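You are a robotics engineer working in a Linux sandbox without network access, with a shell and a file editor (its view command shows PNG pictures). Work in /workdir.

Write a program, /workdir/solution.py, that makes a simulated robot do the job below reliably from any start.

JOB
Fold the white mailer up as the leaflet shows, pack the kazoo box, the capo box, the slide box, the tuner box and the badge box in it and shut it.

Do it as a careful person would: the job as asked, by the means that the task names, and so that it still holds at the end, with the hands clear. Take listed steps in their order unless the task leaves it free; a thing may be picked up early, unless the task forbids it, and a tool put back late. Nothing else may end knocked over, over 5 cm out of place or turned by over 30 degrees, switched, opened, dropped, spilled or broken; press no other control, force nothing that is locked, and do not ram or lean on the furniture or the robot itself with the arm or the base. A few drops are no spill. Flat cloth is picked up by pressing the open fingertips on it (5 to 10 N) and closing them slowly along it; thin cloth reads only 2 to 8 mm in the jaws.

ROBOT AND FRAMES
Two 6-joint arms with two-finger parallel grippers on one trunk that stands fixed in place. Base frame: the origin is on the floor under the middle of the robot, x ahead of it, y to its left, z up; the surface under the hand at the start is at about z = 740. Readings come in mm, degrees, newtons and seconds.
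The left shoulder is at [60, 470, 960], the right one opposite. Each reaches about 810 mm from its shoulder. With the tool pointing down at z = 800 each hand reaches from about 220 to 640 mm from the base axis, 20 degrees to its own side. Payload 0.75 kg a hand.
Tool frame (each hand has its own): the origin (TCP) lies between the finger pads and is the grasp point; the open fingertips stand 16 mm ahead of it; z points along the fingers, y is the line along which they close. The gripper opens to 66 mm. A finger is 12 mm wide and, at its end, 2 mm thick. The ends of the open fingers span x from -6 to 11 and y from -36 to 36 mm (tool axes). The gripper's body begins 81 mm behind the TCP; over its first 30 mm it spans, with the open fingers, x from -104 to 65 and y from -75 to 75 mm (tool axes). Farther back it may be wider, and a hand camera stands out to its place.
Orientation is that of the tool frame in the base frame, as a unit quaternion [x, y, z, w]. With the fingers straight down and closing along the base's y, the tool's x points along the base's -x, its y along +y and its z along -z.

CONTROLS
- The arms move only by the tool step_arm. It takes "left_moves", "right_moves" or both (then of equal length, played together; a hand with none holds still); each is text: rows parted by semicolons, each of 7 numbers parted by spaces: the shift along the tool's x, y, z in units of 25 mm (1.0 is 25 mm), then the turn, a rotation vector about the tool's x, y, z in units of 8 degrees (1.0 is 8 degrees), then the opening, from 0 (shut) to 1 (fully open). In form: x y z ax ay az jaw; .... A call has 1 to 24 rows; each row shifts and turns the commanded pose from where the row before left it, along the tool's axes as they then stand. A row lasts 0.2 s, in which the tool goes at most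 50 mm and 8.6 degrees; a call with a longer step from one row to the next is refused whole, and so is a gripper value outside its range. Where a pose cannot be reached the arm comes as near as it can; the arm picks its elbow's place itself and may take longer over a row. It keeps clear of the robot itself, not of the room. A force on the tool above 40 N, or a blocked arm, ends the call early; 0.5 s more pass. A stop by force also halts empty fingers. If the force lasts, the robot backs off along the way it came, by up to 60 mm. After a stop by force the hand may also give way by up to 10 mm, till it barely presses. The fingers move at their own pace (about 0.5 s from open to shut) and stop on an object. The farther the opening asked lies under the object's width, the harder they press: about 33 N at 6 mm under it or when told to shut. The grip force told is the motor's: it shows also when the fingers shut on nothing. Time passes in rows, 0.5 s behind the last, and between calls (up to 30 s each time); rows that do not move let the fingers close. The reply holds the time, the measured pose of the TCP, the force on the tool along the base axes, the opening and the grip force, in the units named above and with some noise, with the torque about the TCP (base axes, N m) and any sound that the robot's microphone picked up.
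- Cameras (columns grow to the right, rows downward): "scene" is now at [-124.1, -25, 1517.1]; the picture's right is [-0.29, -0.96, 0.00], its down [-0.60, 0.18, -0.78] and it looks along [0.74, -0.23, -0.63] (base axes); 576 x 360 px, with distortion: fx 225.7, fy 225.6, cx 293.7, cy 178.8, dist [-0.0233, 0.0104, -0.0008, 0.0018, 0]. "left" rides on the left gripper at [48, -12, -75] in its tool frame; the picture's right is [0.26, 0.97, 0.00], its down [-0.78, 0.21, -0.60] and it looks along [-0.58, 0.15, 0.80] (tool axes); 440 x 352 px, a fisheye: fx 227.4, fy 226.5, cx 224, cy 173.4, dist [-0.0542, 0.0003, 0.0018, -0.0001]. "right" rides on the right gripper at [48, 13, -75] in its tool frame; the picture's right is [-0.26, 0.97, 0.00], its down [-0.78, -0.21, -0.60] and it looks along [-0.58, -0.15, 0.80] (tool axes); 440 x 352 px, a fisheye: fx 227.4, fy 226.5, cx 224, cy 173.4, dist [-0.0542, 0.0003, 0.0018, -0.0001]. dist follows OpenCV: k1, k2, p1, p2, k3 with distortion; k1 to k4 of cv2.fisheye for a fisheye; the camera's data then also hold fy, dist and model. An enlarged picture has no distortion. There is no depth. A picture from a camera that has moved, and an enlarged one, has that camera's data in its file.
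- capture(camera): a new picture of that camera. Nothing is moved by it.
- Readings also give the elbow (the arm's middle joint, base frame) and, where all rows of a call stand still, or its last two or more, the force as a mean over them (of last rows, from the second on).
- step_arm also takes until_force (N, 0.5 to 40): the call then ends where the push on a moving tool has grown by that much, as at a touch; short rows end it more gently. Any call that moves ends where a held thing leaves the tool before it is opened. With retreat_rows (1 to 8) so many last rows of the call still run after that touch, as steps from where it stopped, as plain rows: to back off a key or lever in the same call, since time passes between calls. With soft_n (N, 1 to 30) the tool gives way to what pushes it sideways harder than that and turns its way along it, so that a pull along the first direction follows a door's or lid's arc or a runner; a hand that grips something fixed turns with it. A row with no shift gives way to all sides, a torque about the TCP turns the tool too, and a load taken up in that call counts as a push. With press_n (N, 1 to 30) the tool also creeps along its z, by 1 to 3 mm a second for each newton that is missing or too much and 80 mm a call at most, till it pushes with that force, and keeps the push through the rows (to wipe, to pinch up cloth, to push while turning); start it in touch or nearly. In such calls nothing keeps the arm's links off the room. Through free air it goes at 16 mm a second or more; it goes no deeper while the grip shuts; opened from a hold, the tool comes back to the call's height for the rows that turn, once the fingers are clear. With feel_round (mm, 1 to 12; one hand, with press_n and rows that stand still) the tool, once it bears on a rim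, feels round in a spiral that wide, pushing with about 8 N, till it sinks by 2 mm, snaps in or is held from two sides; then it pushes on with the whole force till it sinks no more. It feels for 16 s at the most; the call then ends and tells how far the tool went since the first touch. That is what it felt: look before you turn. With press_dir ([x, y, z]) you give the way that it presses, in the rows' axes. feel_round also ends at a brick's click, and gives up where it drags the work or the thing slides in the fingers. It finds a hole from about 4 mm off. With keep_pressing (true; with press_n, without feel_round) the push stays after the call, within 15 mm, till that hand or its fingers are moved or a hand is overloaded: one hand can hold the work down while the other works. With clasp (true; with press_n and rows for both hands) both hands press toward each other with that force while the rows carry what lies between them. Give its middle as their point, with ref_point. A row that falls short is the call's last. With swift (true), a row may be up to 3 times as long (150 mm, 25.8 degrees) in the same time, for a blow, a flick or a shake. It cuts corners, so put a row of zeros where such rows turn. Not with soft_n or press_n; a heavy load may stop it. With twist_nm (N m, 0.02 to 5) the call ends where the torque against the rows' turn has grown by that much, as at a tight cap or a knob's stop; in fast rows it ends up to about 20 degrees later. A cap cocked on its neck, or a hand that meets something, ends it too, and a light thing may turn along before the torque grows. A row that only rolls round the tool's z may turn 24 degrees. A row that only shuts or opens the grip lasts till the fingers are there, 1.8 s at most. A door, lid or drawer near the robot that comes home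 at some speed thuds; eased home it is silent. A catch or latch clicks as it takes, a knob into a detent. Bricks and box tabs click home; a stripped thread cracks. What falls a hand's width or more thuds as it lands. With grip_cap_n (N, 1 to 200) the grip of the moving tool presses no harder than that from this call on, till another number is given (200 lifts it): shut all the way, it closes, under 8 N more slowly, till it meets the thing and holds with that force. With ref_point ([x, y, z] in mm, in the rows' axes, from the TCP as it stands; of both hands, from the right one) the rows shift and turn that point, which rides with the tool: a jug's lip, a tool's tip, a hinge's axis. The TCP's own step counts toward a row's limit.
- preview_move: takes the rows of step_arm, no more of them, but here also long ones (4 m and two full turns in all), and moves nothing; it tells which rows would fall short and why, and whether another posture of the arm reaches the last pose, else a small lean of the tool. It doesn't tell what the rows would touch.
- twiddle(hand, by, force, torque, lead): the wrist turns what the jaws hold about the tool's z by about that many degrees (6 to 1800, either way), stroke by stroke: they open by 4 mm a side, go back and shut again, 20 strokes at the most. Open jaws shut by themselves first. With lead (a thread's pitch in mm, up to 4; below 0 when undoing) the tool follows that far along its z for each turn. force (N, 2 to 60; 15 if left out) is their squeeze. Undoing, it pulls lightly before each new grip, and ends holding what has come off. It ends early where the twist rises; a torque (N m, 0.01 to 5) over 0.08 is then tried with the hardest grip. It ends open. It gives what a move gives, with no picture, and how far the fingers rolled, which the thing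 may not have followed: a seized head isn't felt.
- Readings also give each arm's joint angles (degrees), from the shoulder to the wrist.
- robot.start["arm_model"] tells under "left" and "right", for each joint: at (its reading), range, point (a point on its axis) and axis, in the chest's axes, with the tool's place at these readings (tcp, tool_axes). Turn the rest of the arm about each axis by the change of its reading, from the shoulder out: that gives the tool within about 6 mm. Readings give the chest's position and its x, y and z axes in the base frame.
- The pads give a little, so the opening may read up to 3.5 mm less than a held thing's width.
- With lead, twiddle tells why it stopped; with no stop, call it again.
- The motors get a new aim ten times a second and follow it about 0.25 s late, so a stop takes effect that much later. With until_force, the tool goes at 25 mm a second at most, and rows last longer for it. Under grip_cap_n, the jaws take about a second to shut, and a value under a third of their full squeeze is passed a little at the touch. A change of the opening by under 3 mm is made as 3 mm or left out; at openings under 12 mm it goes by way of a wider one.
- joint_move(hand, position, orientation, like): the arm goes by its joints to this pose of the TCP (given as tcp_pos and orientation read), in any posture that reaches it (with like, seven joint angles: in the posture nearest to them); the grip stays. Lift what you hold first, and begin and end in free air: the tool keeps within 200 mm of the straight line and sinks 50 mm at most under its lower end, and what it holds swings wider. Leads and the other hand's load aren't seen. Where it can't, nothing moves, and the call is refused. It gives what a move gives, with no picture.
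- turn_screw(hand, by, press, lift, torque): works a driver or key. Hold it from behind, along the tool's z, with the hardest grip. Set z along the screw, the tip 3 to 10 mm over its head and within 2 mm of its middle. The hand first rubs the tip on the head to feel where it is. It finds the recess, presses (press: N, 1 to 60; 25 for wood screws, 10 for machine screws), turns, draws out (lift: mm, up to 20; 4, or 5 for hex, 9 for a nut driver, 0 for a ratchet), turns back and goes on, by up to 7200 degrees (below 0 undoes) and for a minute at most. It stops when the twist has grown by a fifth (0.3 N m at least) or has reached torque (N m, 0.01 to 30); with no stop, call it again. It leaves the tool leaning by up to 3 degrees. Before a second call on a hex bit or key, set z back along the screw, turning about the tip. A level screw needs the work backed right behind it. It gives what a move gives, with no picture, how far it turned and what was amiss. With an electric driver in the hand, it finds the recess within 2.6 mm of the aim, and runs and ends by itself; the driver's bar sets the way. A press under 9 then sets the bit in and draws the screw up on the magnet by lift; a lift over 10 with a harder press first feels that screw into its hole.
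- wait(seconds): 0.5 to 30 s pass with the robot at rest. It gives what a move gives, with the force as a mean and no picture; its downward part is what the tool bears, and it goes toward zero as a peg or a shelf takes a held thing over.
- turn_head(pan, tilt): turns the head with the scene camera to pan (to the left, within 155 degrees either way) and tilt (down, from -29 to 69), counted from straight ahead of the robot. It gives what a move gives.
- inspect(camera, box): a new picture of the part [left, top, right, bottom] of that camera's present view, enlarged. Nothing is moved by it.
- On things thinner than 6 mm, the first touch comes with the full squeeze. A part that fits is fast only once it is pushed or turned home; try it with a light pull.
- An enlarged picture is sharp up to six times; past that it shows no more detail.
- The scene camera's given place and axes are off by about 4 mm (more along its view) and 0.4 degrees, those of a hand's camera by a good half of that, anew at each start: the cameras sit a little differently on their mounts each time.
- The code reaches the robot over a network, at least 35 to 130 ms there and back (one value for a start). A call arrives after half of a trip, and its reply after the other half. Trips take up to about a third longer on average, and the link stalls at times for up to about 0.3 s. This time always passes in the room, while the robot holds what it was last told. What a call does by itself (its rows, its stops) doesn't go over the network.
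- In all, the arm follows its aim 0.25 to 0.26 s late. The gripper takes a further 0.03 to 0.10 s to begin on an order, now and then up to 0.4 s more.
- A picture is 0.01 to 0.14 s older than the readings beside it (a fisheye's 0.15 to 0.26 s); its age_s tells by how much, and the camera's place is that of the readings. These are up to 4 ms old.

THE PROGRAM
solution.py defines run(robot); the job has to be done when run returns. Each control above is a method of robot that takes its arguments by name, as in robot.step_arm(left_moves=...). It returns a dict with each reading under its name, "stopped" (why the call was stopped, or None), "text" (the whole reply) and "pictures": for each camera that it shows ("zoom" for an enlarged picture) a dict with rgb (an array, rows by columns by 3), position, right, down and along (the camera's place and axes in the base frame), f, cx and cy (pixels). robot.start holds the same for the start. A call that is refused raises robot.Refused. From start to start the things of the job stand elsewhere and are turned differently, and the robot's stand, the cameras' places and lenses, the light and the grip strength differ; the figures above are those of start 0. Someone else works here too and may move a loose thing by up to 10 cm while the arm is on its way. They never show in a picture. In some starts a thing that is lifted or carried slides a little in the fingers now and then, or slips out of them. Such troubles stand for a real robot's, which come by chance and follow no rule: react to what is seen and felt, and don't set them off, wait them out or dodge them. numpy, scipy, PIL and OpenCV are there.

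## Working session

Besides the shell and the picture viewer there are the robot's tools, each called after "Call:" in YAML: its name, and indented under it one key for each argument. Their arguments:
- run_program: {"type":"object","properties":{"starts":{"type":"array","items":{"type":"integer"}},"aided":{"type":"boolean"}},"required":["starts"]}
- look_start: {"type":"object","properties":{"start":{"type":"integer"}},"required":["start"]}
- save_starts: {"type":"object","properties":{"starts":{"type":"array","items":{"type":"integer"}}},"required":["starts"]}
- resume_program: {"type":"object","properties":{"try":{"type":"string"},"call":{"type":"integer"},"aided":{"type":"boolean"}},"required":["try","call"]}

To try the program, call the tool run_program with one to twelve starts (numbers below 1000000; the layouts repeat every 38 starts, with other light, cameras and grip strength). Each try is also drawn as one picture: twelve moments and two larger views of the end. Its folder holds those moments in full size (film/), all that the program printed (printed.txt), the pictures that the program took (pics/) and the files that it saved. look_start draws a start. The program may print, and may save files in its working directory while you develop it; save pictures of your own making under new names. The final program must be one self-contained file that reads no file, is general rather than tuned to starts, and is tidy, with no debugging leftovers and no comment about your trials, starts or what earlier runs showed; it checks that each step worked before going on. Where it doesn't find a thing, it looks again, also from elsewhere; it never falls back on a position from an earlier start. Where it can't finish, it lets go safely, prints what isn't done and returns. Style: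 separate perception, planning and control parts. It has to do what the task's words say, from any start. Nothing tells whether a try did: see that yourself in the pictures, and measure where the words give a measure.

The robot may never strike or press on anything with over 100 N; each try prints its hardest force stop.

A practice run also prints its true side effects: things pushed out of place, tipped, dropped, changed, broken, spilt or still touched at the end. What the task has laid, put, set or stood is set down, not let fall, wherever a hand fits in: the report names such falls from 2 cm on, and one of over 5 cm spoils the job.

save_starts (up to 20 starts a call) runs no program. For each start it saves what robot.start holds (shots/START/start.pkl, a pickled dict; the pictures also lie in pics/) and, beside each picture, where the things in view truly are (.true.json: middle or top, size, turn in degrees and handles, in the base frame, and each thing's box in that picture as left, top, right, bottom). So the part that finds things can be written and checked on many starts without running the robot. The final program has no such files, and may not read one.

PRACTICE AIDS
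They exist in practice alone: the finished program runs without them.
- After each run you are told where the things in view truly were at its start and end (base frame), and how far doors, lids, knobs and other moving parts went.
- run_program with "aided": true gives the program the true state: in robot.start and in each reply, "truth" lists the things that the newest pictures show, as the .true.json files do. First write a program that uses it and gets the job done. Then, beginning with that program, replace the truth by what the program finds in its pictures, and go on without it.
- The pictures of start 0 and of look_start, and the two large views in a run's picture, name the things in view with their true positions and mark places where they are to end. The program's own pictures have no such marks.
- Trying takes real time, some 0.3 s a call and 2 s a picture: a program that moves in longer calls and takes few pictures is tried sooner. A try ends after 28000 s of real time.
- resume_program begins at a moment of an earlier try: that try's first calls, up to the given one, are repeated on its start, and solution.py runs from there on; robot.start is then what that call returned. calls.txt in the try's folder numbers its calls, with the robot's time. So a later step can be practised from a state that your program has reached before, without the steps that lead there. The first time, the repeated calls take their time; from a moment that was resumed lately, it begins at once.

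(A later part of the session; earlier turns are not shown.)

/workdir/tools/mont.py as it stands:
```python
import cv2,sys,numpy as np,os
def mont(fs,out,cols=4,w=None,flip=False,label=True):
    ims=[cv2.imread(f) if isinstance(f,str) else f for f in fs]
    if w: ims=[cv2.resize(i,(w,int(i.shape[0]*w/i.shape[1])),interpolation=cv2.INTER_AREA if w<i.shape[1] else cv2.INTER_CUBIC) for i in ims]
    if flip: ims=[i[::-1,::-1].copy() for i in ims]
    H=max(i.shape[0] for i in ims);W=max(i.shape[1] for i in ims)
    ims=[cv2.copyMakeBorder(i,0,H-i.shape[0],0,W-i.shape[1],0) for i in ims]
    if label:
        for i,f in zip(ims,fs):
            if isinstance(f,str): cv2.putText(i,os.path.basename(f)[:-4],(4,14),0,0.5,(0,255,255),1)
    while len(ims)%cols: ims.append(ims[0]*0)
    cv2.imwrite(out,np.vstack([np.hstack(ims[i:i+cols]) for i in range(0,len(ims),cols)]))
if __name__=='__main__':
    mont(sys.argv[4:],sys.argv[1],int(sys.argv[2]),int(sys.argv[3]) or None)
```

```bash
cd /workdir; cat src/g1_job.py src/g2_folding.py src/g4_run.py
```

```text
# ======================================================================================================
# The job: getting to know the scene, and moving about in it
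# ======================================================================================================

class Workshop:
    """The robot together with all that is known of the scene."""
    HEAD_POSES = ((-12, 50), (-30, 55), (8, 55))
    CALIBRATION_VIEWS = 14

    def __init__(self, robot):
        self.rig = Rig(robot)
        self.room, self.survey = Room(), None
        self.scene, self.correction = None, np.eye(4)
        self.mailer, self.doubt, self.boxes = None, Doubt(), {}

    def kinematics(self):
        return {hand: arm.kinematics for hand, arm in self.rig.arms.items()}

    def zoom(self, points, border=8):
        """An enlarged scene picture that holds all the points."""
        pixels = self.scene.project(np.array(points))
        low, high = pixels.min(0) - border, pixels.max(0) + border
        half = np.minimum(max(*((high - low) / self.scene.size), 1 / 6), 1) * (self.scene.size - 1) / 2
        middle = np.clip((low + high) / 2, half, self.scene.size - 1 - half)
        return Shot(self.rig.picture('scene', np.r_[middle - half, middle + half]), self.correction)

    def obstacles(self, hand):
        """Points on the mailer, on the boxes and on the other arm."""
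        other = self.rig.arms[LEFT if hand == RIGHT else RIGHT]
        centres, radii = other.kinematics.spheres(other.goal, other.opening)
        skin = centres[:, None] + radii[:, None, None] * unit(grid(*[(-1, 0, 1)] * 3))
        card = [apply(self.mailer.pose, shell(self.mailer.angles))] if self.mailer else []
        return np.vstack([skin.reshape(-1, 3), *card, *(box.skin() for box in self.boxes.values())])

    def travel(self, hand, pose, opening=None, load=0):
        """Takes a hand through free air to a pose; load is how far what it holds stands out."""
        arm = self.rig.arms[hand]
        goal = arm.kinematics.joints(pose)
        if joint_leeway(goal) < -5:
            raise Setback(f'the {hand} hand cannot reach its next pose')
        width = max(self.rig.opening(hand), opening or 0)
        path = plan_travel(arm.kinematics, self.room, arm.goal, goal, width, self.obstacles(hand), load)
        arm.trim, arm.push = np.zeros(6), np.zeros(3)
        self.rig.play({hand: path}, None if opening is None else {hand: opening})

    def reach(self, hand, pose, opening):
        """Travels to a pose over the mailer, and after a long way makes sure that it still lies there."""
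        distance, before = norm((self.rig.goal(hand) - pose)[:3, 3]), self.mailer.pose
        self.travel(hand, pose, opening)
        if distance > 80:
            self.look()
            if norm(apply(self.mailer.pose, BLANK_RIM) - apply(before, BLANK_RIM)).mean() > 4:
                raise Setback('the mailer has been moved')

    def let_go(self):
        """Opens the hands, draws them out of whatever they are in, and parks them."""
        rig = self.rig
        for hand, arm in rig.arms.items():
            pose = rig.goal(hand)
            if apply(pose, TIP)[2] < TABLE + 75:
                with contextlib.suppress(Setback):
                    rig.bear(hand, 0)
                    rig.grip(hand, FULL_OPENING if rig.opening(hand) > 1 else 0, rows=4)
                    rig.line(hand, shift(z=25) @ pose @ shift(z=-60), step=8)
        for hand in SIDE:
            with contextlib.suppress(Setback):
                self.park(hand)

    def park(self, *hands):
        for hand in hands:
            if norm((self.rig.goal(hand) - PARKED[hand])[:3, 3]) > 40:
                self.travel(hand, PARKED[hand])

    def look_around(self):
        """Finds the blank, the table and what stands on it."""
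        for hand in SIDE:
            self.rig.anchor(hand)
            self.rig.line(hand, shift(290 - self.rig.goal(hand)[0, 3], -60 * SIDE[hand], 30) @ self.rig.goal(hand), step=30)
        self.park(RIGHT, LEFT)
        for pan, tilt in self.HEAD_POSES:
            self.rig.call('turn_head', pan=pan, tilt=tilt)
            self.rig.call('wait', seconds=1)
            self.correction = np.eye(4)
            self.scene = Shot(self.rig.picture('scene'))
            place, fit = find_blank(self.scene)
            if fit < 0.35:
                continue
            place, self.correction, share = level_scene_camera(self.zoom(apply(lying(place), BLANK_RIM)), place)
            if share > 0.5:
                break
        else:
            raise GiveUp('the flat mailer was not found')
        self.scene = Shot(self.scene.picture, self.correction)
        self.mailer = Mailer(place)
        overview = self.zoom(grid((200, 900), (-950, 500), [TABLE]).tolist() + [[1000, -200, 1050]], 0)
        self.survey = survey_table(overview, self.mailer.pose)
        self.room = Room(self.survey)

    def calibrate(self, hand):
        """Learns where an arm's tool really is, from views of the flat blank."""
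        rig, arm = self.rig, self.rig.arms[hand]
        mount = inverse(read_pose(rig.robot.start, hand)) @ stated_pose(rig.robot.start['pictures'][hand])
        calibration = ArmCalibration(hand, self.mailer.pose)
        for q in plan_calibration(arm.kinematics, self.room, self.mailer.pose, mount, self.CALIBRATION_VIEWS):
            self.travel(hand, arm.kinematics.pose(q), FULL_OPENING)
            rig.call('wait', seconds=0.5)
            shot = Shot(rig.picture(hand))
            q = rig.joints(hand)
            calibration.add(shot, q, inverse(read_pose(rig.reply, hand)) @ shot.pose)
        arm.kinematics = calibration.kinematics
        self.park(hand)
        return calibration

    def prepare(self):
        self.look_around()
        for hand in (RIGHT, LEFT):
            self.calibrate(hand)
        self.look()

    def expect(self, angles=None, place=None, slack=12, vague=False):
        """Notes what an action should have done to the mailer, for the next look to check."""
        self.doubt.note(self.mailer, angles or {}, slack, vague)
        self.mailer = Mailer(self.mailer.place if place is None else place, {**self.mailer.angles, **(angles or {})})

    def mailer_shots(self):
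        parts = ([name for name in PANELS if name not in (*LID_PARTS, 'lid', 'back wall')], [*LID_PARTS, 'lid', 'back wall'])
        return [self.zoom(np.vstack([apply(self.mailer.pose @ folded(name, self.mailer.angles), FACE_SAMPLES[name])
                                     for name in names]), 4) for names in parts]
# ======================================================================================================
# The job: folding and closing the mailer
# ======================================================================================================

class Folding(Workshop):
    """The steps that work on the card. Each ends with a look, and raises Setback if it achieved nothing."""

    def bound(self, stroke):
        return stroke.bind(self.kinematics(), self.room, self.mailer.pose)

    def confirm(self, name, at_least):
        self.look()
        if self.mailer.bend(name) < at_least:
            raise Setback(f'the {name} stands at {self.mailer.bend(name):.0f} degrees only')

    # ---- moving the whole mailer

    def move_mailer(self, move):
        self.park(LEFT)
        (self.drag if isinstance(move.stroke, Drag) else self.carry)(move.stroke)
        self.expect(place=move.place, slack=25)
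        self.look()

    def drag(self, stroke):
        rig, first, last = self.rig, stroke.stations[0], stroke.stations[-1]
        self.reach(RIGHT, stroke.at(first, 80), 0)
        rig.line(RIGHT, stroke.at(first, 10))
        rig.settle(RIGHT)
        rig.line(RIGHT, stroke.at(first, 1), step=4)
        rig.bear(RIGHT, 9)
        rig.grip(RIGHT, 0, rows=2)
        rig.line(RIGHT, *[stroke.at(moved, 1) for moved in stroke.stations], step=6)
        rig.bear(RIGHT, 0)
        rig.line(RIGHT, stroke.at(last, 80))

    def take_wall(self, stroke, opening):
        self.reach(RIGHT, shift(z=65) @ stroke.at(), opening)
        self.rig.line(RIGHT, shift(z=30) @ stroke.at())
        self.rig.settle(RIGHT)
        self.rig.line(RIGHT, stroke.at(), step=8)
        self.rig.grip(RIGHT, 0, FULL_SQUEEZE, rows=6)

    def carry(self, stroke):
        rig = self.rig
        self.take_wall(stroke, 44)
        rig.line(RIGHT, *[stroke.at(moved=moved) for moved in stroke.stations], angle=3)
        rig.settle(RIGHT)
        rig.grip(RIGHT, 36)
        rig.line(RIGHT, shift(z=65) @ stroke.at(moved=stroke.stations[-1]))

    # ---- side walls, wings, tuck flap and the top of the front wall

    def fold(self, name):
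        """One stroke of the straddling fingers, which leaves the panel some degrees higher."""
        rig, crease, angle = self.rig, CREASES[name], self.mailer.bend(name)
        self.park(LEFT)
        stroke = self.bound(Straddle(crease, angle))
        press = 21 if stroke.flat else 15 if stroke.lifting else 12
        self.land(stroke, press)
        path = stroke.clear_path()
        if stroke.lifting:
            rig.bear(RIGHT, press, stroke.pad(FULL_OPENING - 5), 0.35 * press * stroke.inward())
            rig.grip(RIGHT, 45, crease.squeeze, rows=3 if crease.squeeze > 8 else 7)
        with contextlib.suppress(Setback):
            rig.follow(RIGHT, [stroke.at(*step) for step in path], path[:, 1] - (12 if stroke.lifting else 1),
                       grip_cap_n=crease.squeeze if stroke.lifting else 30)
        rig.bear(RIGHT, 0.7 * press, stroke.pad(FULL_OPENING))
        path = stroke.way_back(path, rig.goal(RIGHT), rig.opening(RIGHT))
        rig.follow(RIGHT, [stroke.at(*step) for step in path], path[:, 1])
        rig.bear(RIGHT, 0)
        rig.line(RIGHT, stroke.at(5, z=6, back=2), stroke.at(5, z=100, back=4), opening=FULL_OPENING)
        self.expect({name: self.mailer.angles[name] + crease.gain(angle)})
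        self.confirm(name, min(angle + 2, crease.enough))

    def land(self, stroke, press):
        """Sets the fingers down astride the panel, and pins the card with the inner one."""
        rig = self.rig
        lean, back = stroke.LANDING_LEAN if stroke.flat else 0, 0 if stroke.lifting else 10
        self.reach(RIGHT, stroke.at(lean, z=95, back=back), FULL_OPENING)
        rig.line(RIGHT, stroke.at(lean, z=stroke.edge(stroke.angle)[1] + (18 if stroke.flat else 12), back=back))
        rig.settle(RIGHT)
        if not stroke.lifting:
            rig.line(RIGHT, stroke.at(z=9, back=back), stroke.at(z=9), step=5)
        rig.line(RIGHT, stroke.on_outer_finger(lean) if stroke.flat else stroke.at(), step=4)
        rig.bear(RIGHT, press, stroke.pad(FULL_OPENING))
        rig.grip(RIGHT, FULL_OPENING, rows=2)
        if stroke.flat:
            stroke.start_at(self.level(stroke))

    def level(self, stroke):
        """Rocks the hand on its outer finger till the inner one bears and the outer one begins to rise."""
        pads, heights = stroke.pad(FULL_OPENING) * [[1, 1, 1], [1, -1, 1]], []
        for lean in span(stroke.LANDING_LEAN, 3, 0.5):
            self.rig.follow(RIGHT, [stroke.on_outer_finger(lean)])
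            inner, outer = apply(self.rig.pose(RIGHT), pads)[:, 2]
            if len(heights) > 1 and outer > np.median(heights[-3:]) + 0.25 and inner - outer < CARD + 1.5:
                break
            heights.append(outer)
        return lean

    # ---- ears

    def fold_ear(self, name):
        rig = self.rig
        self.park(LEFT)
        stroke = self.bound(EarRoll(*name.split()[:2], self.mailer.angles))
        rest = rest_angle(stroke.OVERBEND)
        self.reach(RIGHT, stroke.at(stroke.angle, -55), 30)
        rig.line(RIGHT, stroke.at(stroke.angle, -14))
        rig.settle(RIGHT)
        rig.line(RIGHT, stroke.at(stroke.angle), step=8)
        rig.grip(RIGHT, 0, 15, rows=5)
        rig.follow(RIGHT, [stroke.at(a) for a in np.r_[span(stroke.angle, stroke.OVERBEND, 4), span(stroke.OVERBEND, rest, 6)]])
        rig.grip(RIGHT, 24)
        rig.line(RIGHT, stroke.at(rest, -55), step=10)
        self.expect({name: rest - 6})
        self.confirm(name, EAR_FOLDED)

    # ---- the double front wall

    def roll_front_wall(self):
        rig = self.rig
        task = task_for('front wall', self.mailer.angles)
        way = task.ways[task.way_merits(self.kinematics(), self.room, self.mailer.place[None]).argmax()]
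        grip, roll, tuck = (self.bound(stroke) for stroke in way)
        self.travel(LEFT, roll.at(*roll.approach[0]), 0)
        self.take_wall(grip, 53)
        rig.bear(RIGHT, 8)
        rig.grip(RIGHT, 0, rows=2)
        rig.line(LEFT, *[roll.at(*step) for step in roll.approach[1:]])
        rig.settle(LEFT)
        steps = roll.fine_steps(roll.approach[-1:] + roll.lift)
        rig.follow_both({LEFT: [roll.at(*step) for step in steps], RIGHT: [grip.at(moved=roll.moved(step[2])) for step in steps]})
        slid = roll.moved(1)
        self.expect({'front wall': 70}, place_of(grip.base @ slid), 10)
        self.confirm('front wall', 30)
        rig.follow(RIGHT, [grip.at(angle, moved=slid) for angle in np.linspace(grip.angle, 92, 8)])
        rig.line(LEFT, *[roll.at(*step) for step in roll.erect], step=5)
        if roll.turn_in:
            rig.bear(LEFT, 5)
            rig.line(LEFT, *[roll.at(*step) for step in roll.turn_in], step=5)
        rig.bear(RIGHT, 0)
        rig.grip(RIGHT, 46)
        rig.line(RIGHT, grip.at(92, -70, slid))
        self.expect({**AGENDA['front wall'], 'wall top': 92, 'inner wall': 25}, slack=10)
        self.confirm('front wall', 75)
        tuck.rebase(self.mailer.pose)
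        self.tuck_in(tuck, [roll.at(*step) for step in roll.leave])

    def tuck_in(self, stroke, way_out=()):
        """Takes the inner wall over from the left hand, which then leaves, and draws it home."""
        rig = self.rig
        self.travel(RIGHT, stroke.at(*stroke.HOVER[0]), FULL_OPENING)
        rig.line(RIGHT, stroke.at(*stroke.HOVER[1]), step=10)
        rig.settle(RIGHT)
        rig.line(RIGHT, *[stroke.at(*step) for step in stroke.LAND], step=4)
        if way_out:
            rig.bear(LEFT, 0)
            rig.line(LEFT, *way_out, step=10)
        steps = np.vstack([np.linspace(a, b, 5)[1:] for a, b in zip(stroke.DRAW, stroke.DRAW[1:])])
        rig.follow(RIGHT, [stroke.at(*step) for step in steps], steps[:, 3], grip_cap_n=FULL_SQUEEZE)
        rig.grip(RIGHT, 0, rows=4)
        for _ in range(3):
            if rig.clicks < TABS:
                self.seat_tabs(stroke)
        rig.bear(RIGHT, 4)
        rig.line(RIGHT, stroke.astride(12, 7), opening=30)
        rig.line(RIGHT, stroke.astride(20, 7), opening=FULL_OPENING)
        rig.grip(RIGHT, FULL_OPENING, rows=2)
        rig.bear(RIGHT, 0)
        rig.line(RIGHT, stroke.astride(20, 100))
        self.park(LEFT)
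        self.expect(AGENDA['latch' if rig.clicks >= TABS else 'front wall'], slack=10)
        self.confirm('front wall', 80)

    def seat_tabs(self, stroke):
        """Takes the double wall deep between the fingers and rocks it, which drops its tabs into their slots."""
        rig = self.rig
        rig.bear(RIGHT, 0)
        rig.line(RIGHT, stroke.astride(12, 12), opening=30)
        rig.grip(RIGHT, 30)
        rig.bear(RIGHT, 8)
        rig.line(RIGHT, stroke.astride(12, 2), step=2)
        rig.bear(RIGHT, 0)
        rig.line(RIGHT, stroke.astride(10, 7), step=2)
        rig.grip(RIGHT, 0, rows=6)
        rig.bear(RIGHT, 8)
        for lean in (0, 5, 10, 15, 20):
            if rig.clicks < TABS:
                rig.line(RIGHT, stroke.astride(6, 7, lean), angle=2)

    def latch(self):
        self.park(LEFT)
        self.tuck_in(self.bound(TuckIn()))
        if self.rig.clicks < TABS:
            raise Setback('the tabs of the front wall did not click')

    # ---- back wall and lid

    def raise_back_wall(self):
        """With the tray held down, sets the back ears square and creases the back wall against them."""
        rig = self.rig
        clamp = self.bound(Clamp())
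        self.park(RIGHT)
        self.reach(LEFT, clamp.at(-70, 30), 34)
        rig.line(LEFT, clamp.at(-12, 10))
        rig.settle(LEFT)
        rig.line(LEFT, clamp.at(20), step=6)
        rig.grip(LEFT, 0, FULL_SQUEEZE, rows=5)
        rig.bear(LEFT, 12)
        rig.grip(LEFT, 0, rows=2)
        self.expect(slack=5)
        self.look()
        for side in SIDES:
            if self.mailer.angles[f'{side} back ear'] < EAR_SQUARE:
                self.flatten_ear(side)
        self.lift_lid()
        rig.bear(LEFT, 0)
        rig.grip(LEFT, 22)
        rig.line(LEFT, clamp.at(-25, 35), clamp.at(-40, 120))
        self.park(LEFT, RIGHT)
        self.expect(slack=5)
        self.confirm('back wall', BACK_WALL_CREASED)

    def flatten_ear(self, side):
        rig = self.rig
        stroke = self.bound(EarFlatten(side, self.mailer.angles[f'{side} back ear']))
        self.travel(RIGHT, stroke.at(stroke.angle - 16, 70), 0)
        rig.line(RIGHT, stroke.at(stroke.angle - 16), step=10)
        rig.settle(RIGHT)
        rig.follow(RIGHT, [stroke.at(a) for a in np.r_[span(stroke.angle - 10, stroke.OVERBEND, 8), span(stroke.OVERBEND, 85, 12)]]
                   + [stroke.at(85, up) for up in (10, 25, 45, 70)])
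        self.expect({stroke.name: 90})

    def lift_lid(self):
        rig = self.rig
        stroke = self.bound(LidLift(self.mailer.angles))
        self.travel(RIGHT, stroke.at(stroke.start, -55), 34)
        rig.line(RIGHT, stroke.at(stroke.start, -12), step=10)
        rig.settle(RIGHT)
        rig.line(RIGHT, stroke.at(stroke.start), step=8)
        rig.grip(RIGHT, 0, 15, rows=5)
        for first, last in ((stroke.start, 45), (45, 80), (80, stroke.TOP)):
            rig.follow(RIGHT, [stroke.at(angle) for angle in span(first, last, 2.5)])
            rig.settle(RIGHT, 1)
        rig.follow(RIGHT, [stroke.at(angle) for angle in span(stroke.TOP, stroke.RELEASE, 3)])
        rig.grip(RIGHT, 27)
        rig.line(RIGHT, stroke.at(stroke.RELEASE, -50), step=10)
        self.expect({'back wall': 30, 'lid': 0, 'flap': stroke.flap - 4})

    def close_lid(self):
        rig = self.rig
        push, tuck = self.bound(LidPush()), self.bound(FlapTuck())
        wall, lid = self.mailer.angles['back wall'], self.mailer.angles['lid']
        self.travel(LEFT, tuck.stop(-150, 110), 0)
        self.reach(RIGHT, push.approach(wall, lid)[0], 0)
        rig.line(LEFT, tuck.stop(-108, 30), step=10)
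        rig.settle(LEFT)
        rig.line(LEFT, tuck.stop(-95, 30), step=4)
        rig.line(RIGHT, *push.approach(wall, lid)[1:])
        rig.settle(RIGHT)
        for part in push.sweep_from(wall + lid):
            rig.line(RIGHT, *[push.at(*step) for step in part], step=8, angle=4)
            rig.settle(RIGHT, 1)
        self.expect({'back wall': 89, 'lid': 65}, slack=6)
        self.confirm('lid', 45)
        self.tuck_flap(push, tuck)

    def tuck_flap(self, push, tuck):
        rig = self.rig
        rig.line(LEFT, tuck.stop(-150, 50), tuck.at(65, 220, 30), step=10)
        rig.settle(LEFT)
        for distance, below in ((178, 30), (163, 29)):
            rig.line(LEFT, tuck.at(65, distance, below), step=4)
            rig.settle(LEFT, 1)
        for lid, distance, below in ((75, 165, 24), (81, 169, 17)):
            rig.lines({RIGHT: push.at(91, lid, 100, 10), LEFT: tuck.at(lid, distance, below)}, 2.5)
        rig.line(LEFT, tuck.stop(-140, 100), step=10)
        rig.line(RIGHT, push.at(91, 90, 100, 5), push.at(91, 90, 100, 5, -8), push.at(91, 90, 100, 5, 10), step=3)
        rig.line(RIGHT, push.at(91, 90, 100, 5, 80))
        self.park(LEFT, RIGHT)
        self.expect(AGENDA['lid'], slack=6)
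        self.confirm('lid', LID_SHUT)
# ======================================================================================================
# The job: what comes next, and what to do when it goes wrong
# ======================================================================================================

class Job(Packer):
    """Works through the agenda, always going by what the pictures show to be done."""
    MOST_SETBACKS, MOST_ROUNDS = 6, 160

    def __init__(self, robot):
        super().__init__(robot)
        self.planner, self.finished = None, set()

    def is_done(self, step):
        bend, rolled = self.mailer.bend, self.mailer.bend('front wall') > 80
        if step in ('front wall', 'latch'):
            return self.rig.clicks >= TABS or step == 'front wall' and rolled
        if step == 'packing':
            return len(self.packed) == len(ITEMS)
        if step == 'lid':
            return bend('lid') >= LID_SHUT
        if step == 'back wall':
            return bend(step) >= BACK_WALL_CREASED
        if step in LID_PARTS and bend('back wall') > 10 or step not in LID_PARTS and rolled:
            return True
        enough = CREASES[step].enough if step in CREASES else EAR_FOLDED
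        return bend(step) >= enough - 9 * (step in self.finished)

    def open_steps(self):
        steps = [step for step in AGENDA if not self.is_done(step)]
        self.finished = set(AGENDA) - set(steps)
        return steps

    def take_step(self, steps):
        """Does the next step, or brings the mailer to a place where it can be done."""
        choices = [step for step in steps if STAGE.get(step, step) == STAGE.get(steps[0], steps[0])]
        self.room = self.planner.room(steps[0])
        step, move = self.planner.choose(choices, self.mailer)
        if move:
            self.move_mailer(move)
        elif step in CREASES:
            self.fold(step)
        elif step.endswith('ear'):
            self.fold_ear(step)
        else:
            {'front wall': self.roll_front_wall, 'latch': self.latch, 'back wall': self.raise_back_wall,
             'packing': self.pack_next, 'lid': self.close_lid}[step]()

    def carry_out(self):
        self.prepare()
        self.planner = StationPlanner(self.kinematics(), self.survey)
        setbacks = dict.fromkeys(AGENDA, 0)
        for _ in range(self.MOST_ROUNDS):
            steps = self.open_steps()
            if not steps:
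                return
            try:
                self.take_step(steps)
            except Setback as setback:
                print(f'{steps[0]}: {setback}')
                setbacks[steps[0]] += 1
                if setbacks[steps[0]] > self.MOST_SETBACKS:
                    raise GiveUp(f'{steps[0]} keeps failing') from setback
                self.let_go()
                self.expect(slack=15, vague=True)
                self.look()
        raise GiveUp('too many attempts')


def run(robot):
    job = Job(robot)
    try:
        job.carry_out()
        print('The mailer is folded, packed and shut.')
    except (GiveUp, Setback) as reason:
        print(f'Stopping: {reason}. Not done: {", ".join(step for step in AGENDA if step not in job.finished)}.')
    job.let_go()
```

```bash
cd /workdir; cat src/g3_packing.py src/z_dev.py src/zz_exp.py; cat tools/S.py tools/build.py
```

```text
# ======================================================================================================
# The job: packing
# ======================================================================================================

class Packer(Folding):
    """Puts the boxes in the tray, one after the other."""

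    def __init__(self, robot):
        super().__init__(robot)
        self.packed = []

    def pack_next(self):
        """Takes the next box to its slot, or a part of the way there."""
        item = next(item for item in ITEMS if item.name not in self.packed)
        for each in ITEMS:
            if each is item or each.name not in self.boxes:
                self.locate(each)
        box = self.boxes[item.name]
        others = [other for other in self.boxes.values() if other is not box]
        transfer = TransferPlanner(self.kinematics(), self.room, self.survey, self.mailer, box, others).plan()
        self.park(LEFT if transfer.hand == RIGHT else RIGHT)
        self.pick_up(box, transfer)
        try:
            self.deliver(box, transfer)
        except Setback:
            self.put_back(box, transfer)
            raise
        if transfer.into_tray:
            self.packed.append(item.name)
            self.check_tray()

    def check_held(self, box, transfer):
        if not -5 < self.rig.opening(transfer.hand) - transfer.width < 4:
            raise Setback(f'the {box.item.name} is not held')

    def pick_up(self, box, transfer):
        rig, hand = self.rig, transfer.hand
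        self.travel(hand, shift(z=CARRY_HEIGHT) @ box.pose @ transfer.grasp, transfer.width + FINGER_PLAY)
        if box.distance_from(self.locate(box.item)) > 5:
            raise Setback(f'the {box.item.name} has been moved')
        grasp = box.pose @ transfer.grasp
        rig.line(hand, shift(z=30) @ grasp)
        rig.settle(hand)
        rig.line(hand, grasp, step=6)
        if (rig.pose(hand) - grasp)[2, 3] > 6:
            raise Setback(f'the fingers did not get down beside the {box.item.name}')
        rig.grip(hand, 0, 18, rows=6)
        self.check_held(box, transfer)

    def deliver(self, box, transfer):
        rig, hand, tray = self.rig, transfer.hand, self.mailer.pose
        rig.line(hand, shift(z=CARRY_HEIGHT) @ rig.goal(hand))
        self.check_held(box, transfer)
        self.travel(hand, shift(z=CARRY_HEIGHT) @ transfer.goal @ transfer.grasp, load=25)
        self.check_held(box, transfer)
        goal = transfer.goal
        if transfer.into_tray:
            self.look()
            goal = self.mailer.pose @ inverse(tray) @ goal
            if norm((goal - transfer.goal)[:3, 3]) > 20:
                raise Setback('the mailer has been moved')
        self.set_down(box, transfer, goal)

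    def set_down(self, box, transfer, goal):
        rig, hand, pose = self.rig, transfer.hand, goal @ transfer.grasp
        rig.line(hand, shift(z=CARRY_HEIGHT) @ pose, shift(z=22) @ pose)
        rig.settle(hand)
        rig.line(hand, shift(z=-1) @ pose, step=4)
        self.check_held(box, transfer)
        rig.grip(hand, transfer.width + 12)
        rig.line(hand, shift(z=CARRY_HEIGHT + 10) @ pose)
        self.boxes[box.item.name] = Box(box.item, goal, box.size)

    def put_back(self, box, transfer):
        """Returns a box that is still held to where it was taken from."""
        rig, hand = self.rig, transfer.hand
        if rig.opening(hand) > 10:
            rig.line(hand, shift(z=max(TABLE + CARRY_HEIGHT + 20 - rig.goal(hand)[2, 3], 0)) @ rig.goal(hand))
            self.travel(hand, shift(z=CARRY_HEIGHT) @ box.pose @ transfer.grasp, load=25)
            self.set_down(box, transfer, box.pose)

    def check_tray(self):
        """Looks whether the last box, or when the tray is full every box, lies in its slot."""
        self.park(LEFT, RIGHT)
        self.expect(slack=4)
        self.look()
        for item in ITEMS:
            if item.name in self.packed[-1:] or len(self.packed) == len(ITEMS):
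                box = self.locate(item)
                if min(box.distance_from(Box(item, slot, box.size)) for slot in slot_poses(item, self.mailer)) > 14:
                    self.packed.remove(item.name)
                    raise Setback(f'the {item.name} does not lie in its slot')
import pickle, os, time, copy, traceback
np.set_printoptions(suppress=True, linewidth=200, precision=1)
DEV = {'n': 0, 'truth': {}, 'when': {}, 'log': [], 'offset': None, 'verbose': 1, 'use_truth': True, 'stop': None}
_call = Rig.call
def _counted(self, name, **k):
    DEV['n'] += 1
    r = _call(self, name, **k)
    for p in (r.get('pictures') or {}).values(): p['call'] = DEV['n']
    for t in r.get('truth') or []:
        DEV['truth'][t['name']] = t; DEV['when'][t['name']] = DEV['n']
    if r.get('stopped') and 'left the tool' not in r['stopped'] or 'out of reach' in r.get('text', ''):
        say('STOP call', DEV['n'], (r.get('stopped') or [l for l in r['text'].split('\n') if 'out of reach' in l][0])[:110])
    if r.get('heard'): note('heard', DEV['n'], r['heard'])
    return r
Rig.call = _counted
def note(*a):
    with open('notes.txt', 'a') as f: print(*a, file=f)
def say(*a):
    print(*a); note(*a)

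def picklable():
    import sys, types
    m = types.ModuleType('<run_path>'); m.__dict__.update(globals()); sys.modules['<run_path>'] = m

def truth_name(n):
    n = n.replace('near', 'right').replace('far', 'left')
    return 'white mailer ' + {'right wall': 'right side', 'left wall': 'left side', 'flap': 'lid flap'}.get(n, n.replace('wing', 'lid wing'))
HINGES = [n for n in PANELS if n != 'base']
CEN = {n: np.r_[(np.min(PANELS[n].outline, 0) + np.max(PANELS[n].outline, 0)) / 2, 1.5] for n in HINGES}
def true_mailer(w, since):
    T = DEV['truth']; fresh = lambda n: DEV['when'].get(n, -1) > since
    for n in HINGES:
        if not fresh(truth_name(n)) and (n in w.doubt.former or truth_name(n) not in T):
            w.zoom([apply(w.mailer.pose @ folded(n, w.mailer.angles), CEN[n])], 0)
    A = {n: T.get(truth_name(n), {}).get('now', 0.) for n in HINGES}; m = T['white mailer']; place = np.array([*m['centre'][:2], m['yaw'] % 360])
    ns = [n for n in HINGES if fresh(truth_name(n)) and n not in ('inner wall',)]
    if len(ns) > 2 and not m['tilt']:
        P = np.array([apply(folded(n, A), CEN[n])[:2] for n in ns] + [[0, 0]]); Q = np.array([T[truth_name(n)]['centre'][:2] for n in ns] + [place[:2]])
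        p, q = P - P.mean(0), Q - Q.mean(0); y = atand((p[:, 0] * q[:, 1] - p[:, 1] * q[:, 0]).sum(), (p * q).sum())
        place[2] += np.clip(wrap(y - place[2]), -.5, .5)
    return Mailer(place, A), m['tilt'], [n for n in HINGES if not fresh(truth_name(n))]
SHORT = {n: ''.join(k[0] for k in n.split()) + ('g' if 'wing' in n else '') for n in HINGES}; SHORT['front wall'] = 'FW'; SHORT['flap'] = 'fl'
def brief(m, old=None):
    return '(%.0f,%.0f,%.1f) ' % tuple(m.place) + ' '.join('%s=%.0f' % (SHORT[n], a) for n, a in m.angles.items() if abs(a - (old.angles[n] if old else 0)) > 1.5)
_look = getattr(Workshop, 'look', None); _shots = Workshop.mailer_shots
def _logged_shots(w, *a, **k):
    s = _shots(w, *a, **k); DEV['shots'] = s; return s
Workshop.mailer_shots = _logged_shots
def dev_look(w):
    since = DEV['n']; e = dict(expected=copy.deepcopy(w.mailer), doubt=copy.deepcopy(w.doubt), corr=w.correction, arms={h: (a.kinematics, w.rig.joints(h), w.rig.opening(h)) for h, a in w.rig.arms.items()})
    doubt = w.doubt
    if _look and not DEV['use_truth'] == 'only': _look(w); e['seen'] = copy.deepcopy(w.mailer)
    else: w.mailer_shots()
    e['calls'] = [s.picture['call'] for s in DEV['shots']]; old = DEV.get('last'); msg = ''
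    if DEV['truth']:
        w.doubt = doubt; m, tilt, stale = true_mailer(w, since); w.doubt = Doubt()
        if DEV['offset'] is None: DEV['offset'] = lying(DEV['first']) @ inverse(lying(m.place)) if norm((DEV['first'] - m.place)[:2]) < 15 else np.eye(4)
        m.place = place_of(DEV['offset'] @ m.pose); e.update(truth=m, tilt=tilt, stale=stale, items={i.name: DEV['truth'].get(i.name) for i in ITEMS})
        if 'seen' in e:
            d = {SHORT[n]: round(w.mailer.angles[n] - m.angles[n]) for n in HINGES if abs(w.mailer.angles[n] - m.angles[n]) > 4 and n not in stale}
            msg = 'ERR %s %s' % (w.mailer.place - m.place, d)
        if DEV['use_truth']: w.mailer = copy.deepcopy(m)
        msg += ' tilt %d' % tilt if tilt else ''
    note('  look', e['calls'][0], brief(e.get('truth', w.mailer), old), msg); DEV['last'] = copy.deepcopy(e.get('truth', w.mailer))
    with open('looks.pkl', 'ab') as f: pickle.dump(e, f)
Workshop.look = dev_look
_locate = getattr(Workshop, 'locate', None)
def dev_locate(w, item):
    e = dict(item=item.name, expected=copy.deepcopy(w.boxes.get(item.name)), mailer=copy.deepcopy(w.mailer), corr=w.correction, since=DEV['n'], boxes=copy.deepcopy(w.boxes), arms={h: (a.kinematics, w.rig.joints(h), w.rig.opening(h)) for h, a in w.rig.arms.items()})
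    msg = ''
    if _locate: e['seen'] = copy.deepcopy(_locate(w, item))
    elif item.name in w.boxes: w.zoom(w.boxes[item.name].skin(), 25)
    else: w.zoom(np.c_[np.argwhere(w.survey.board)[::7] * CELL + [MAP_X[0], MAP_Y[0]], np.full(len(np.argwhere(w.survey.board)[::7]), TABLE)])
    e['until'] = DEV['n']; t = DEV['truth'].get(item.name)
    if t:
        if DEV['when'][item.name] <= e['since'] and DEV['use_truth']: w.zoom([t['centre']], 60); t = DEV['truth'][item.name]
        lo, hi = t['foot_top_z']; size = np.array(item.size, float)
        if abs(hi - lo - size[1]) < abs(hi - lo - size[2]) - 1 and t['tilt'] > 45: size = size[[0, 2, 1]]
        b = Box(item, (DEV['offset'] if DEV['offset'] is not None else np.eye(4)) @ lying([*t['centre'][:2], t['yaw']], lo), size); e['truth'] = b
        if 'seen' in e: msg = 'ERR %.1f' % b.distance_from(e['seen'])
        if DEV['use_truth']: w.boxes[item.name] = b
        msg += ' tilt %d' % t['tilt'] if t['tilt'] else ''
    b = w.boxes[item.name]; note('  box', e['since'] + 1, item.name, place_of(b.pose), b.pose[2, 3], msg)
    with open('boxes.pkl', 'ab') as f: pickle.dump(e, f)
    return b
Workshop.locate = dev_locate
_pick = Packer.pick_up
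def dev_pick(w, box, t):
    note('  pick', box.item.name, t.hand, 'lean %.0f' % np.degrees(np.arccos(-t.grasp[2, 2])), 'to', place_of(t.goal), 'tray' if t.into_tray else 'relay'); _pick(w, box, t)
Packer.pick_up = dev_pick
_around = Workshop.look_around
def dev_around(w):
    _around(w); DEV['first'] = w.mailer.place.copy()
Workshop.look_around = dev_around

def logged(cls, name):
    f = getattr(cls, name)
    def g(w, *a, **k):
        n = DEV['n']; r = f(w, *a, **k); return r
    def h(w, *a, **k):
        note(name, *[x for x in a if isinstance(x, str)], *[x.place for x in a if isinstance(x, Move)], '@%d' % DEV['n'], 't=%.0f' % w.rig.reply['t']); return f(w, *a, **k)
    setattr(cls, name, h)
for _n in ('move_mailer', 'fold', 'fold_ear', 'roll_front_wall', 'tuck_in', 'latch', 'raise_back_wall', 'pack_next', 'lift_lid', 'close_lid', 'tuck_flap', 'let_go'): logged(Job, _n)
_level = Folding.level
def dev_level(w, *a):
    r = _level(w, *a); note('  level', r); return r
Folding.level = dev_level
_cal = Workshop.calibrate
def dev_cal(w, h):
    c = _cal(w, h); note('calibrated', h, w.rig.arms[h].kinematics.offsets, '@%d' % DEV['n']); return c
Workshop.calibrate = dev_cal

_take = Job.take_step
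def dev_take(w, steps):
    state = {k: v for k, v in w.__dict__.items() if k not in ('rig', 'room', 'planner', 'survey', 'scene')}
    if not os.path.exists('fixed.pkl'): pickle.dump((w.survey, w.scene), open('fixed.pkl', 'wb'))
    with open('ck.pkl', 'ab') as f: pickle.dump((DEV['n'], state, w.rig.arms, w.rig.clicks, {k: DEV.get(k) for k in ('truth', 'when', 'offset', 'first')}), f)
    if DEV['stop'] and steps[0] == DEV['stop']: raise GiveUp('dev stop')
    try: _take(w, steps)
    except Setback as e: note('SETBACK', e); raise
Job.take_step = dev_take
def unpickle_all(path):
    out = []
    with open(path, 'rb') as f:
        while f.peek(1): out.append(pickle.load(f))
    return out
def resumed(folder, call):
    def prepare(w):
        n, state, arms, clicks, dev = [c for c in unpickle_all(f'/workdir/runs/{folder}/ck.pkl') if c[0] == call][-1]
        w.__dict__.update(state); w.rig.arms = arms; w.rig.clicks = clicks; DEV.update(dev); DEV['n'] = n
        w.survey, w.scene = pickle.load(open(f'/workdir/runs/{folder}/fixed.pkl', 'rb'))
    Job.prepare = prepare
_run = run
def run(robot):
    picklable(); t = time.process_time()
    try: _run(robot)
    except Exception: say(traceback.format_exc()[-900:])
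    note('end', DEV['n'], 'cpu %.0f' % (time.process_time() - t))
def trace(method, hinge, rows=24, truth=()):
    """log the right hand's state after every step_arm inside a method"""
    f = getattr(Job, method)
    def g(w, *a, **k):
        call = Rig.call; Rig.ROWS_PER_CALL = rows
        def c(rig, name, **kw):
            r = call(rig, name, **kw)
            if name == 'step_arm':
                F = w.mailer.pose @ hinge_frame(hinge or a[0]); P = inverse(F) @ rig.pose(RIGHT); d = rig.opening(RIGHT)
                t = sorted([apply(P, fingertip(s, d))[[0, 2]] for s in (1, -1)], key=lambda p: -p[0]); x = ''
                if truth and t[0][1] < 45:
                    call(rig, 'capture', camera='right'); T = DEV['truth']; x = ' '.join('%.0f' % T[truth_name(n)]['now'] for n in truth) + ' tilt %.0f' % T['white mailer']['tilt']
                if t[0][1] < 45: note('    %d lean %.1f in %s out %s d %.1f g %.0f F %s %s' % (DEV['n'], atand(-P[0, 2], -P[2, 2]), t[0], t[1], d, r['right_finger_force'], np.round(F[:3, :3].T @ r['right_contact_force']), x))
            return r
        Rig.call = c
        try: return f(w, *a, **k)
        finally: Rig.call = call; Rig.ROWS_PER_CALL = 24
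    setattr(Job, method, g)
def only(rounds):
    Job.MOST_ROUNDS = rounds
def film(method, names, skip=0, rows=24):
    """a scene zoom and the true angles after every longer step_arm inside a method"""
    f = getattr(Job, method)
    def g(w, *a, **k):
        call = Rig.call; n = [0]; Rig.ROWS_PER_CALL = rows
        def c(rig, name, **kw):
            r = call(rig, name, **kw)
            if name == 'step_arm' and max(str(v).count(';') for v in kw.values()) > 0:
                n[0] += 1
                if n[0] > skip:
                    Rig.call = call; w.zoom(apply(w.mailer.pose, grid((-130, 130), (-150, 200), (0, 200))), 0); Rig.call = c; T = DEV['truth']; m = T['white mailer']
                    I = inverse(w.mailer.pose)
                    note('   ', DEV['n'], 'at', np.round(m['centre'][:2]), 'yaw %.0f tilt %.0f' % (m['yaw'] % 360, m['tilt']), ' '.join('%s=%.0f' % (SHORT[n], T[truth_name(n)]['now']) for n in names if DEV['when'].get(truth_name(n)) == DEV['n']),
                         *['%s %s F%s' % (h[0], np.round(apply(I @ rig.pose(h), TIP)), np.round(I[:3, :3] @ r[h + '_contact_force'])) for h in SIDE])
            return r
        Rig.call = c
        try: return f(w, *a, **k)
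        finally: Rig.call = call; Rig.ROWS_PER_CALL = 24
    setattr(Job, method, g)
"""from S import *: everything in src, plus helpers"""
import sys,glob,os,pickle,json,time
for _f in sorted(glob.glob('/workdir/src/*.py')): exec(compile(open(_f).read(),_f,'exec'),globals())
from mont import mont
np.set_printoptions(suppress=True,linewidth=200,precision=1)
def start(s):
    d=pickle.load(open(f'/workdir/shots/{s}/start.pkl','rb')); T={}
    for c in ('left','right','scene'):
        for t in json.load(open(f'/workdir/shots/{s}/pics/000_{c}.true.json'))['things']: T[t['name']]=t
    return d,T
def pic(f):
    p=json.load(open(f[:-3]+'json')); p['rgb']=cv2.imread(f)[...,::-1].copy(); return p
def dots(im,uv,c=(0,0,255),k=1):
    for u in np.reshape(uv,(-1,2)):
        if np.isfinite(u).all() and abs(u).max()<1e4: cv2.circle(im,(int(round(((u[0]+.5)*k-.5)*8)),int(round(((u[1]+.5)*k-.5)*8))),5,c,-1,cv2.LINE_AA,3)
def show_survey(shot,place,sv,label):
    im=(255*(top_view(shot)/255)**.7).astype('u1')[...,::-1].copy()
    for m,c in ((sv.table,(255,255,0)),(sv.clutter,(0,0,255)),(sv.board,(255,0,0)),(map_mask(apply(lying(place),np.c_[BLANK_OUTLINE,np.zeros(len(BLANK_OUTLINE))])),(255,0,255))):
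        im[m&~ndimage.binary_erosion(m)]=c
    f=apply(lying(sv.leaflet),LEAFLET_FACE); o=shot.pose[:3,3]; f=o+(f-o)*((740-o[2])/(f[:,2:]-o[2]))
    cv2.polylines(im,[map_cells(f)[:,::-1].astype('i4')],True,(0,255,255))
    im=im[230:20:-1,335:15:-1].copy(); cv2.putText(im,str(label),(5,20),0,.6,(255,255,0),2); return im
sys.modules['<run_path>']=sys.modules[__name__]
def picmap(D):
    calls=[int(l.split()[0]) for l in open(D+'calls.txt') if l.split()[-1] in('capture','inspect')]; fs=sorted(glob.glob(D+'pics/*.png'),key=lambda f:int(os.path.basename(f).split('_')[0]))
    fs=[f for f in fs if not os.path.basename(f).startswith('000')]; return dict(zip(calls[::-1],fs[::-1]))
def layout(s):
    o=pickle.load(open('/workdir/tools/sv.pkl','rb'))[s]; return o['place'].copy(),Survey(o['table'],o['clutter'],o['board'],o['leaflet']),o
"""python3 tools/build.py [dev header lines...]: joins src/*.py into solution.py"""
import sys,glob,os
def source(dev=False):
    fs=[f for f in sorted(glob.glob('/workdir/src/*.py')) if dev or not os.path.basename(f).startswith('z')]
    return '\n\n\n'.join(open(f).read().strip('\n') for f in fs)+'\n'
if __name__=='__main__':
    dev=len(sys.argv)>1
    open('/workdir/solution.py','w').write(source(dev)+''.join('\n'+a for a in sys.argv[1:])+('\n' if dev else ''))
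```

```bash
cd /workdir; python3 tools/build.py pass; cat src/f_control.py | sed -n 1,162p
```

```text
# ======================================================================================================
# Control: moving the soft arms
# ======================================================================================================

class Arm:
    """What an arm is meant to do, and the command that makes its soft joints do it."""

    def __init__(self, hand, reply):
        self.hand = hand
        self.kinematics = Kinematics(hand)
        self.opening = FULL_OPENING
        self.push, self.push_at = np.zeros(3), TIP
        self.rest_at(read_joints(reply, hand))
        self.sent = self.command(self.goal)

    def rest_at(self, q):
        self.goal, self.heading, self.trim = q, np.zeros(6), np.zeros(6)

    def command(self, q):
        """Leads the wanted posture by the joints' sag and dead band, and by the give that makes the push."""
        point = apply(tool_pose(self.hand, q), self.push_at)
        give = SAG * gravity_torques(self.hand, q) - joint_torques(self.hand, q, point, self.push) / STIFFNESS
        return q - give + self.heading * (DEAD_BAND + DEAD_BAND_PER_LOAD * np.abs(give)) + self.trim

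    def advance(self, q):
        self.heading = np.clip(self.heading + (q - self.goal) / 0.12, -1, 1)
        self.goal = q
        return self.command(q)

    def rows_needed(self, command):
        step = inverse(tool_pose(self.hand, self.sent)) @ tool_pose(self.hand, command)
        return int(max(norm(step[:3, 3]) / 46, norm(turn_vector(step)) / 8)) + 1

    def row(self, command, opening):
        step = inverse(tool_pose(self.hand, self.sent)) @ tool_pose(self.hand, command)
        self.sent, self.opening = command, float(np.clip(opening, 0, FULL_OPENING))
        return ' '.join(f'{v:.5f}' for v in (*step[:3, 3] / 25, *turn_vector(step) / 8, self.opening / FULL_OPENING))


class Rig:
    """The robot, moved in true poses."""
    ROWS_PER_CALL = 24

    def __init__(self, robot):
        self.robot, self.reply = robot, robot.start
        self.arms = {hand: Arm(hand, robot.start) for hand in SIDE}
        self.clicks = 0

    def call(self, name, **arguments):
        try:
            reply = getattr(self.robot, name)(**arguments)
        except self.robot.Refused as refusal:
            raise Setback(f'{name} was refused: {refusal}') from refusal
        if 'left_tcp_pos' in reply:
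            self.reply = reply
        self.clicks += str(reply.get('heard') or '').count('click')
        return reply

    def picture(self, camera, box=None):
        if box is None:
            return self.call('capture', camera=camera)['pictures'][camera]
        return self.call('inspect', camera=camera, box=[int(v) for v in box])['pictures']['zoom']

    def joints(self, hand):
        return read_joints(self.reply, hand)

    def pose(self, hand):
        return self.arms[hand].kinematics.pose(self.joints(hand))

    def goal(self, hand):
        return self.arms[hand].kinematics.pose(self.arms[hand].goal)

    def opening(self, hand):
        return self.reply[hand + '_opening']

    def anchor(self, hand):
        """Makes the robot's commanded pose known again, after a stop has changed it."""
        arm = self.arms[hand]
        arm.push = np.zeros(3)
        arm.rest_at(self.joints(hand))
        arm.sent = arm.command(arm.goal)
        pose = tool_pose(hand, arm.sent)
        try:
            self.call('joint_move', hand=hand, position=pose[:3, 3].tolist(), like=np.insert(arm.sent, 2, 0).tolist(),
                      orientation=Rotation.from_matrix(pose[:3, :3]).as_quat().tolist())
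        except Setback:
            arm.sent = arm.goal

    def play(self, paths, openings=None, **options):
        """Plays joint paths of one or both hands together; openings gives each hand's at every step."""
        count = max(len(path) for path in paths.values())
        paths = {hand: list(path) + [path[-1]] * (count - len(path)) for hand, path in paths.items()}
        openings = {hand: np.broadcast_to((openings or {}).get(hand, self.arms[hand].opening), count) for hand in paths}
        for hand, path in paths.items():
            if not (joint_leeway(np.array(path)) > -8).all() or np.abs(np.diff([self.arms[hand].goal, *path], axis=0)).max() > 90:
                raise Setback(f'the {hand} arm cannot follow the path')
        rows, steps = {hand: [] for hand in paths}, []
        for i in range(count):
            moves = {hand: (self.arms[hand].sent, self.arms[hand].advance(path[i])) for hand, path in paths.items()}
            parts = max(self.arms[hand].rows_needed(end) for hand, (_, end) in moves.items())
            for hand, (start, end) in moves.items():
                rows[hand] += [self.arms[hand].row(q, openings[hand][i]) for q in np.linspace(start, end, parts + 1)[1:]]
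            steps += [i] * parts
        for first in range(0, len(steps), self.ROWS_PER_CALL):
            moves = {hand + '_moves': ';'.join(rows[hand][first:first + self.ROWS_PER_CALL]) for hand in paths}
            reply = self.call('step_arm', **moves, **options)
            trouble = reply['stopped'] or ('out of reach' in reply['text'] and 'out of reach')
            if not trouble:
                continue
            pushes = {hand: self.arms[hand].push for hand in paths}
            for hand in paths:
                self.anchor(hand)
            if 'left the tool' not in trouble:
                raise Setback(trouble[:90])
            row = re.search(r'row (\d+)', trouble)
            done = min(steps[min(first + (int(row.group(1)) if row else 1), len(steps) - 1)], count - 1)
            for hand in paths:
                self.arms[hand].push = pushes[hand]
            return self.play({hand: path[done:] for hand, path in paths.items()},
                             {hand: values[done:] for hand, values in openings.items()}, **options)

    def follow(self, hand, poses, opening=None, **options):
        """One row for each pose."""
        self.play({hand: self.arms[hand].kinematics.joints(np.array(poses))},
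                  None if opening is None else {hand: opening}, **options)

    def follow_both(self, poses):
        self.play({hand: self.arms[hand].kinematics.joints(np.array(poses[hand])) for hand in poses})

    def line(self, hand, *goals, step=12, angle=6, opening=None):
        """Straight lines through the goals, at most step mm and angle degrees a row."""
        self.follow(hand, glide(self.goal(hand), goals, step, angle), opening)

    def lines(self, goals, step):
        """Both hands along straight lines, leaving and arriving together."""
        count = max(len(glide(self.goal(hand), [goal], step)) for hand, goal in goals.items())
        paths = {}
        for hand, goal in goals.items():
            arm = self.arms[hand]
            paths[hand] = np.linspace(arm.goal, arm.kinematics.joints(goal), count + 1)[1:]
        self.play(paths)

    def grip(self, hand, opening, force=None, rows=3):
        cap = {} if force is None else {'grip_cap_n': force}
        self.play({hand: [self.arms[hand].goal] * rows}, {hand: opening}, **cap)

    def bear(self, hand, force, at=TIP, sideways=0):
        """From the next move on, the hand presses down with this force."""
        self.arms[hand].push, self.arms[hand].push_at = sideways - force * Z, at

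    def settle(self, hand, tries=2):
        """Corrects what the joints still lack of their goal."""
        arm = self.arms[hand]
        for _ in range(tries):
            miss = inverse(self.goal(hand)) @ self.pose(hand)
            if norm(apply(miss, TIP) - TIP) < 1.2 and norm(turn_vector(miss)) < 0.6:
                return
            lack = arm.goal - self.joints(hand)
            lack[np.abs(lack) < 0.06] = 0
            arm.trim = arm.trim + 0.7 * lack * (lack * arm.heading > 0.9 * np.abs(lack))
            arm.heading = np.where(lack != 0, np.sign(lack), arm.heading)
            self.play({hand: [arm.goal]})
```

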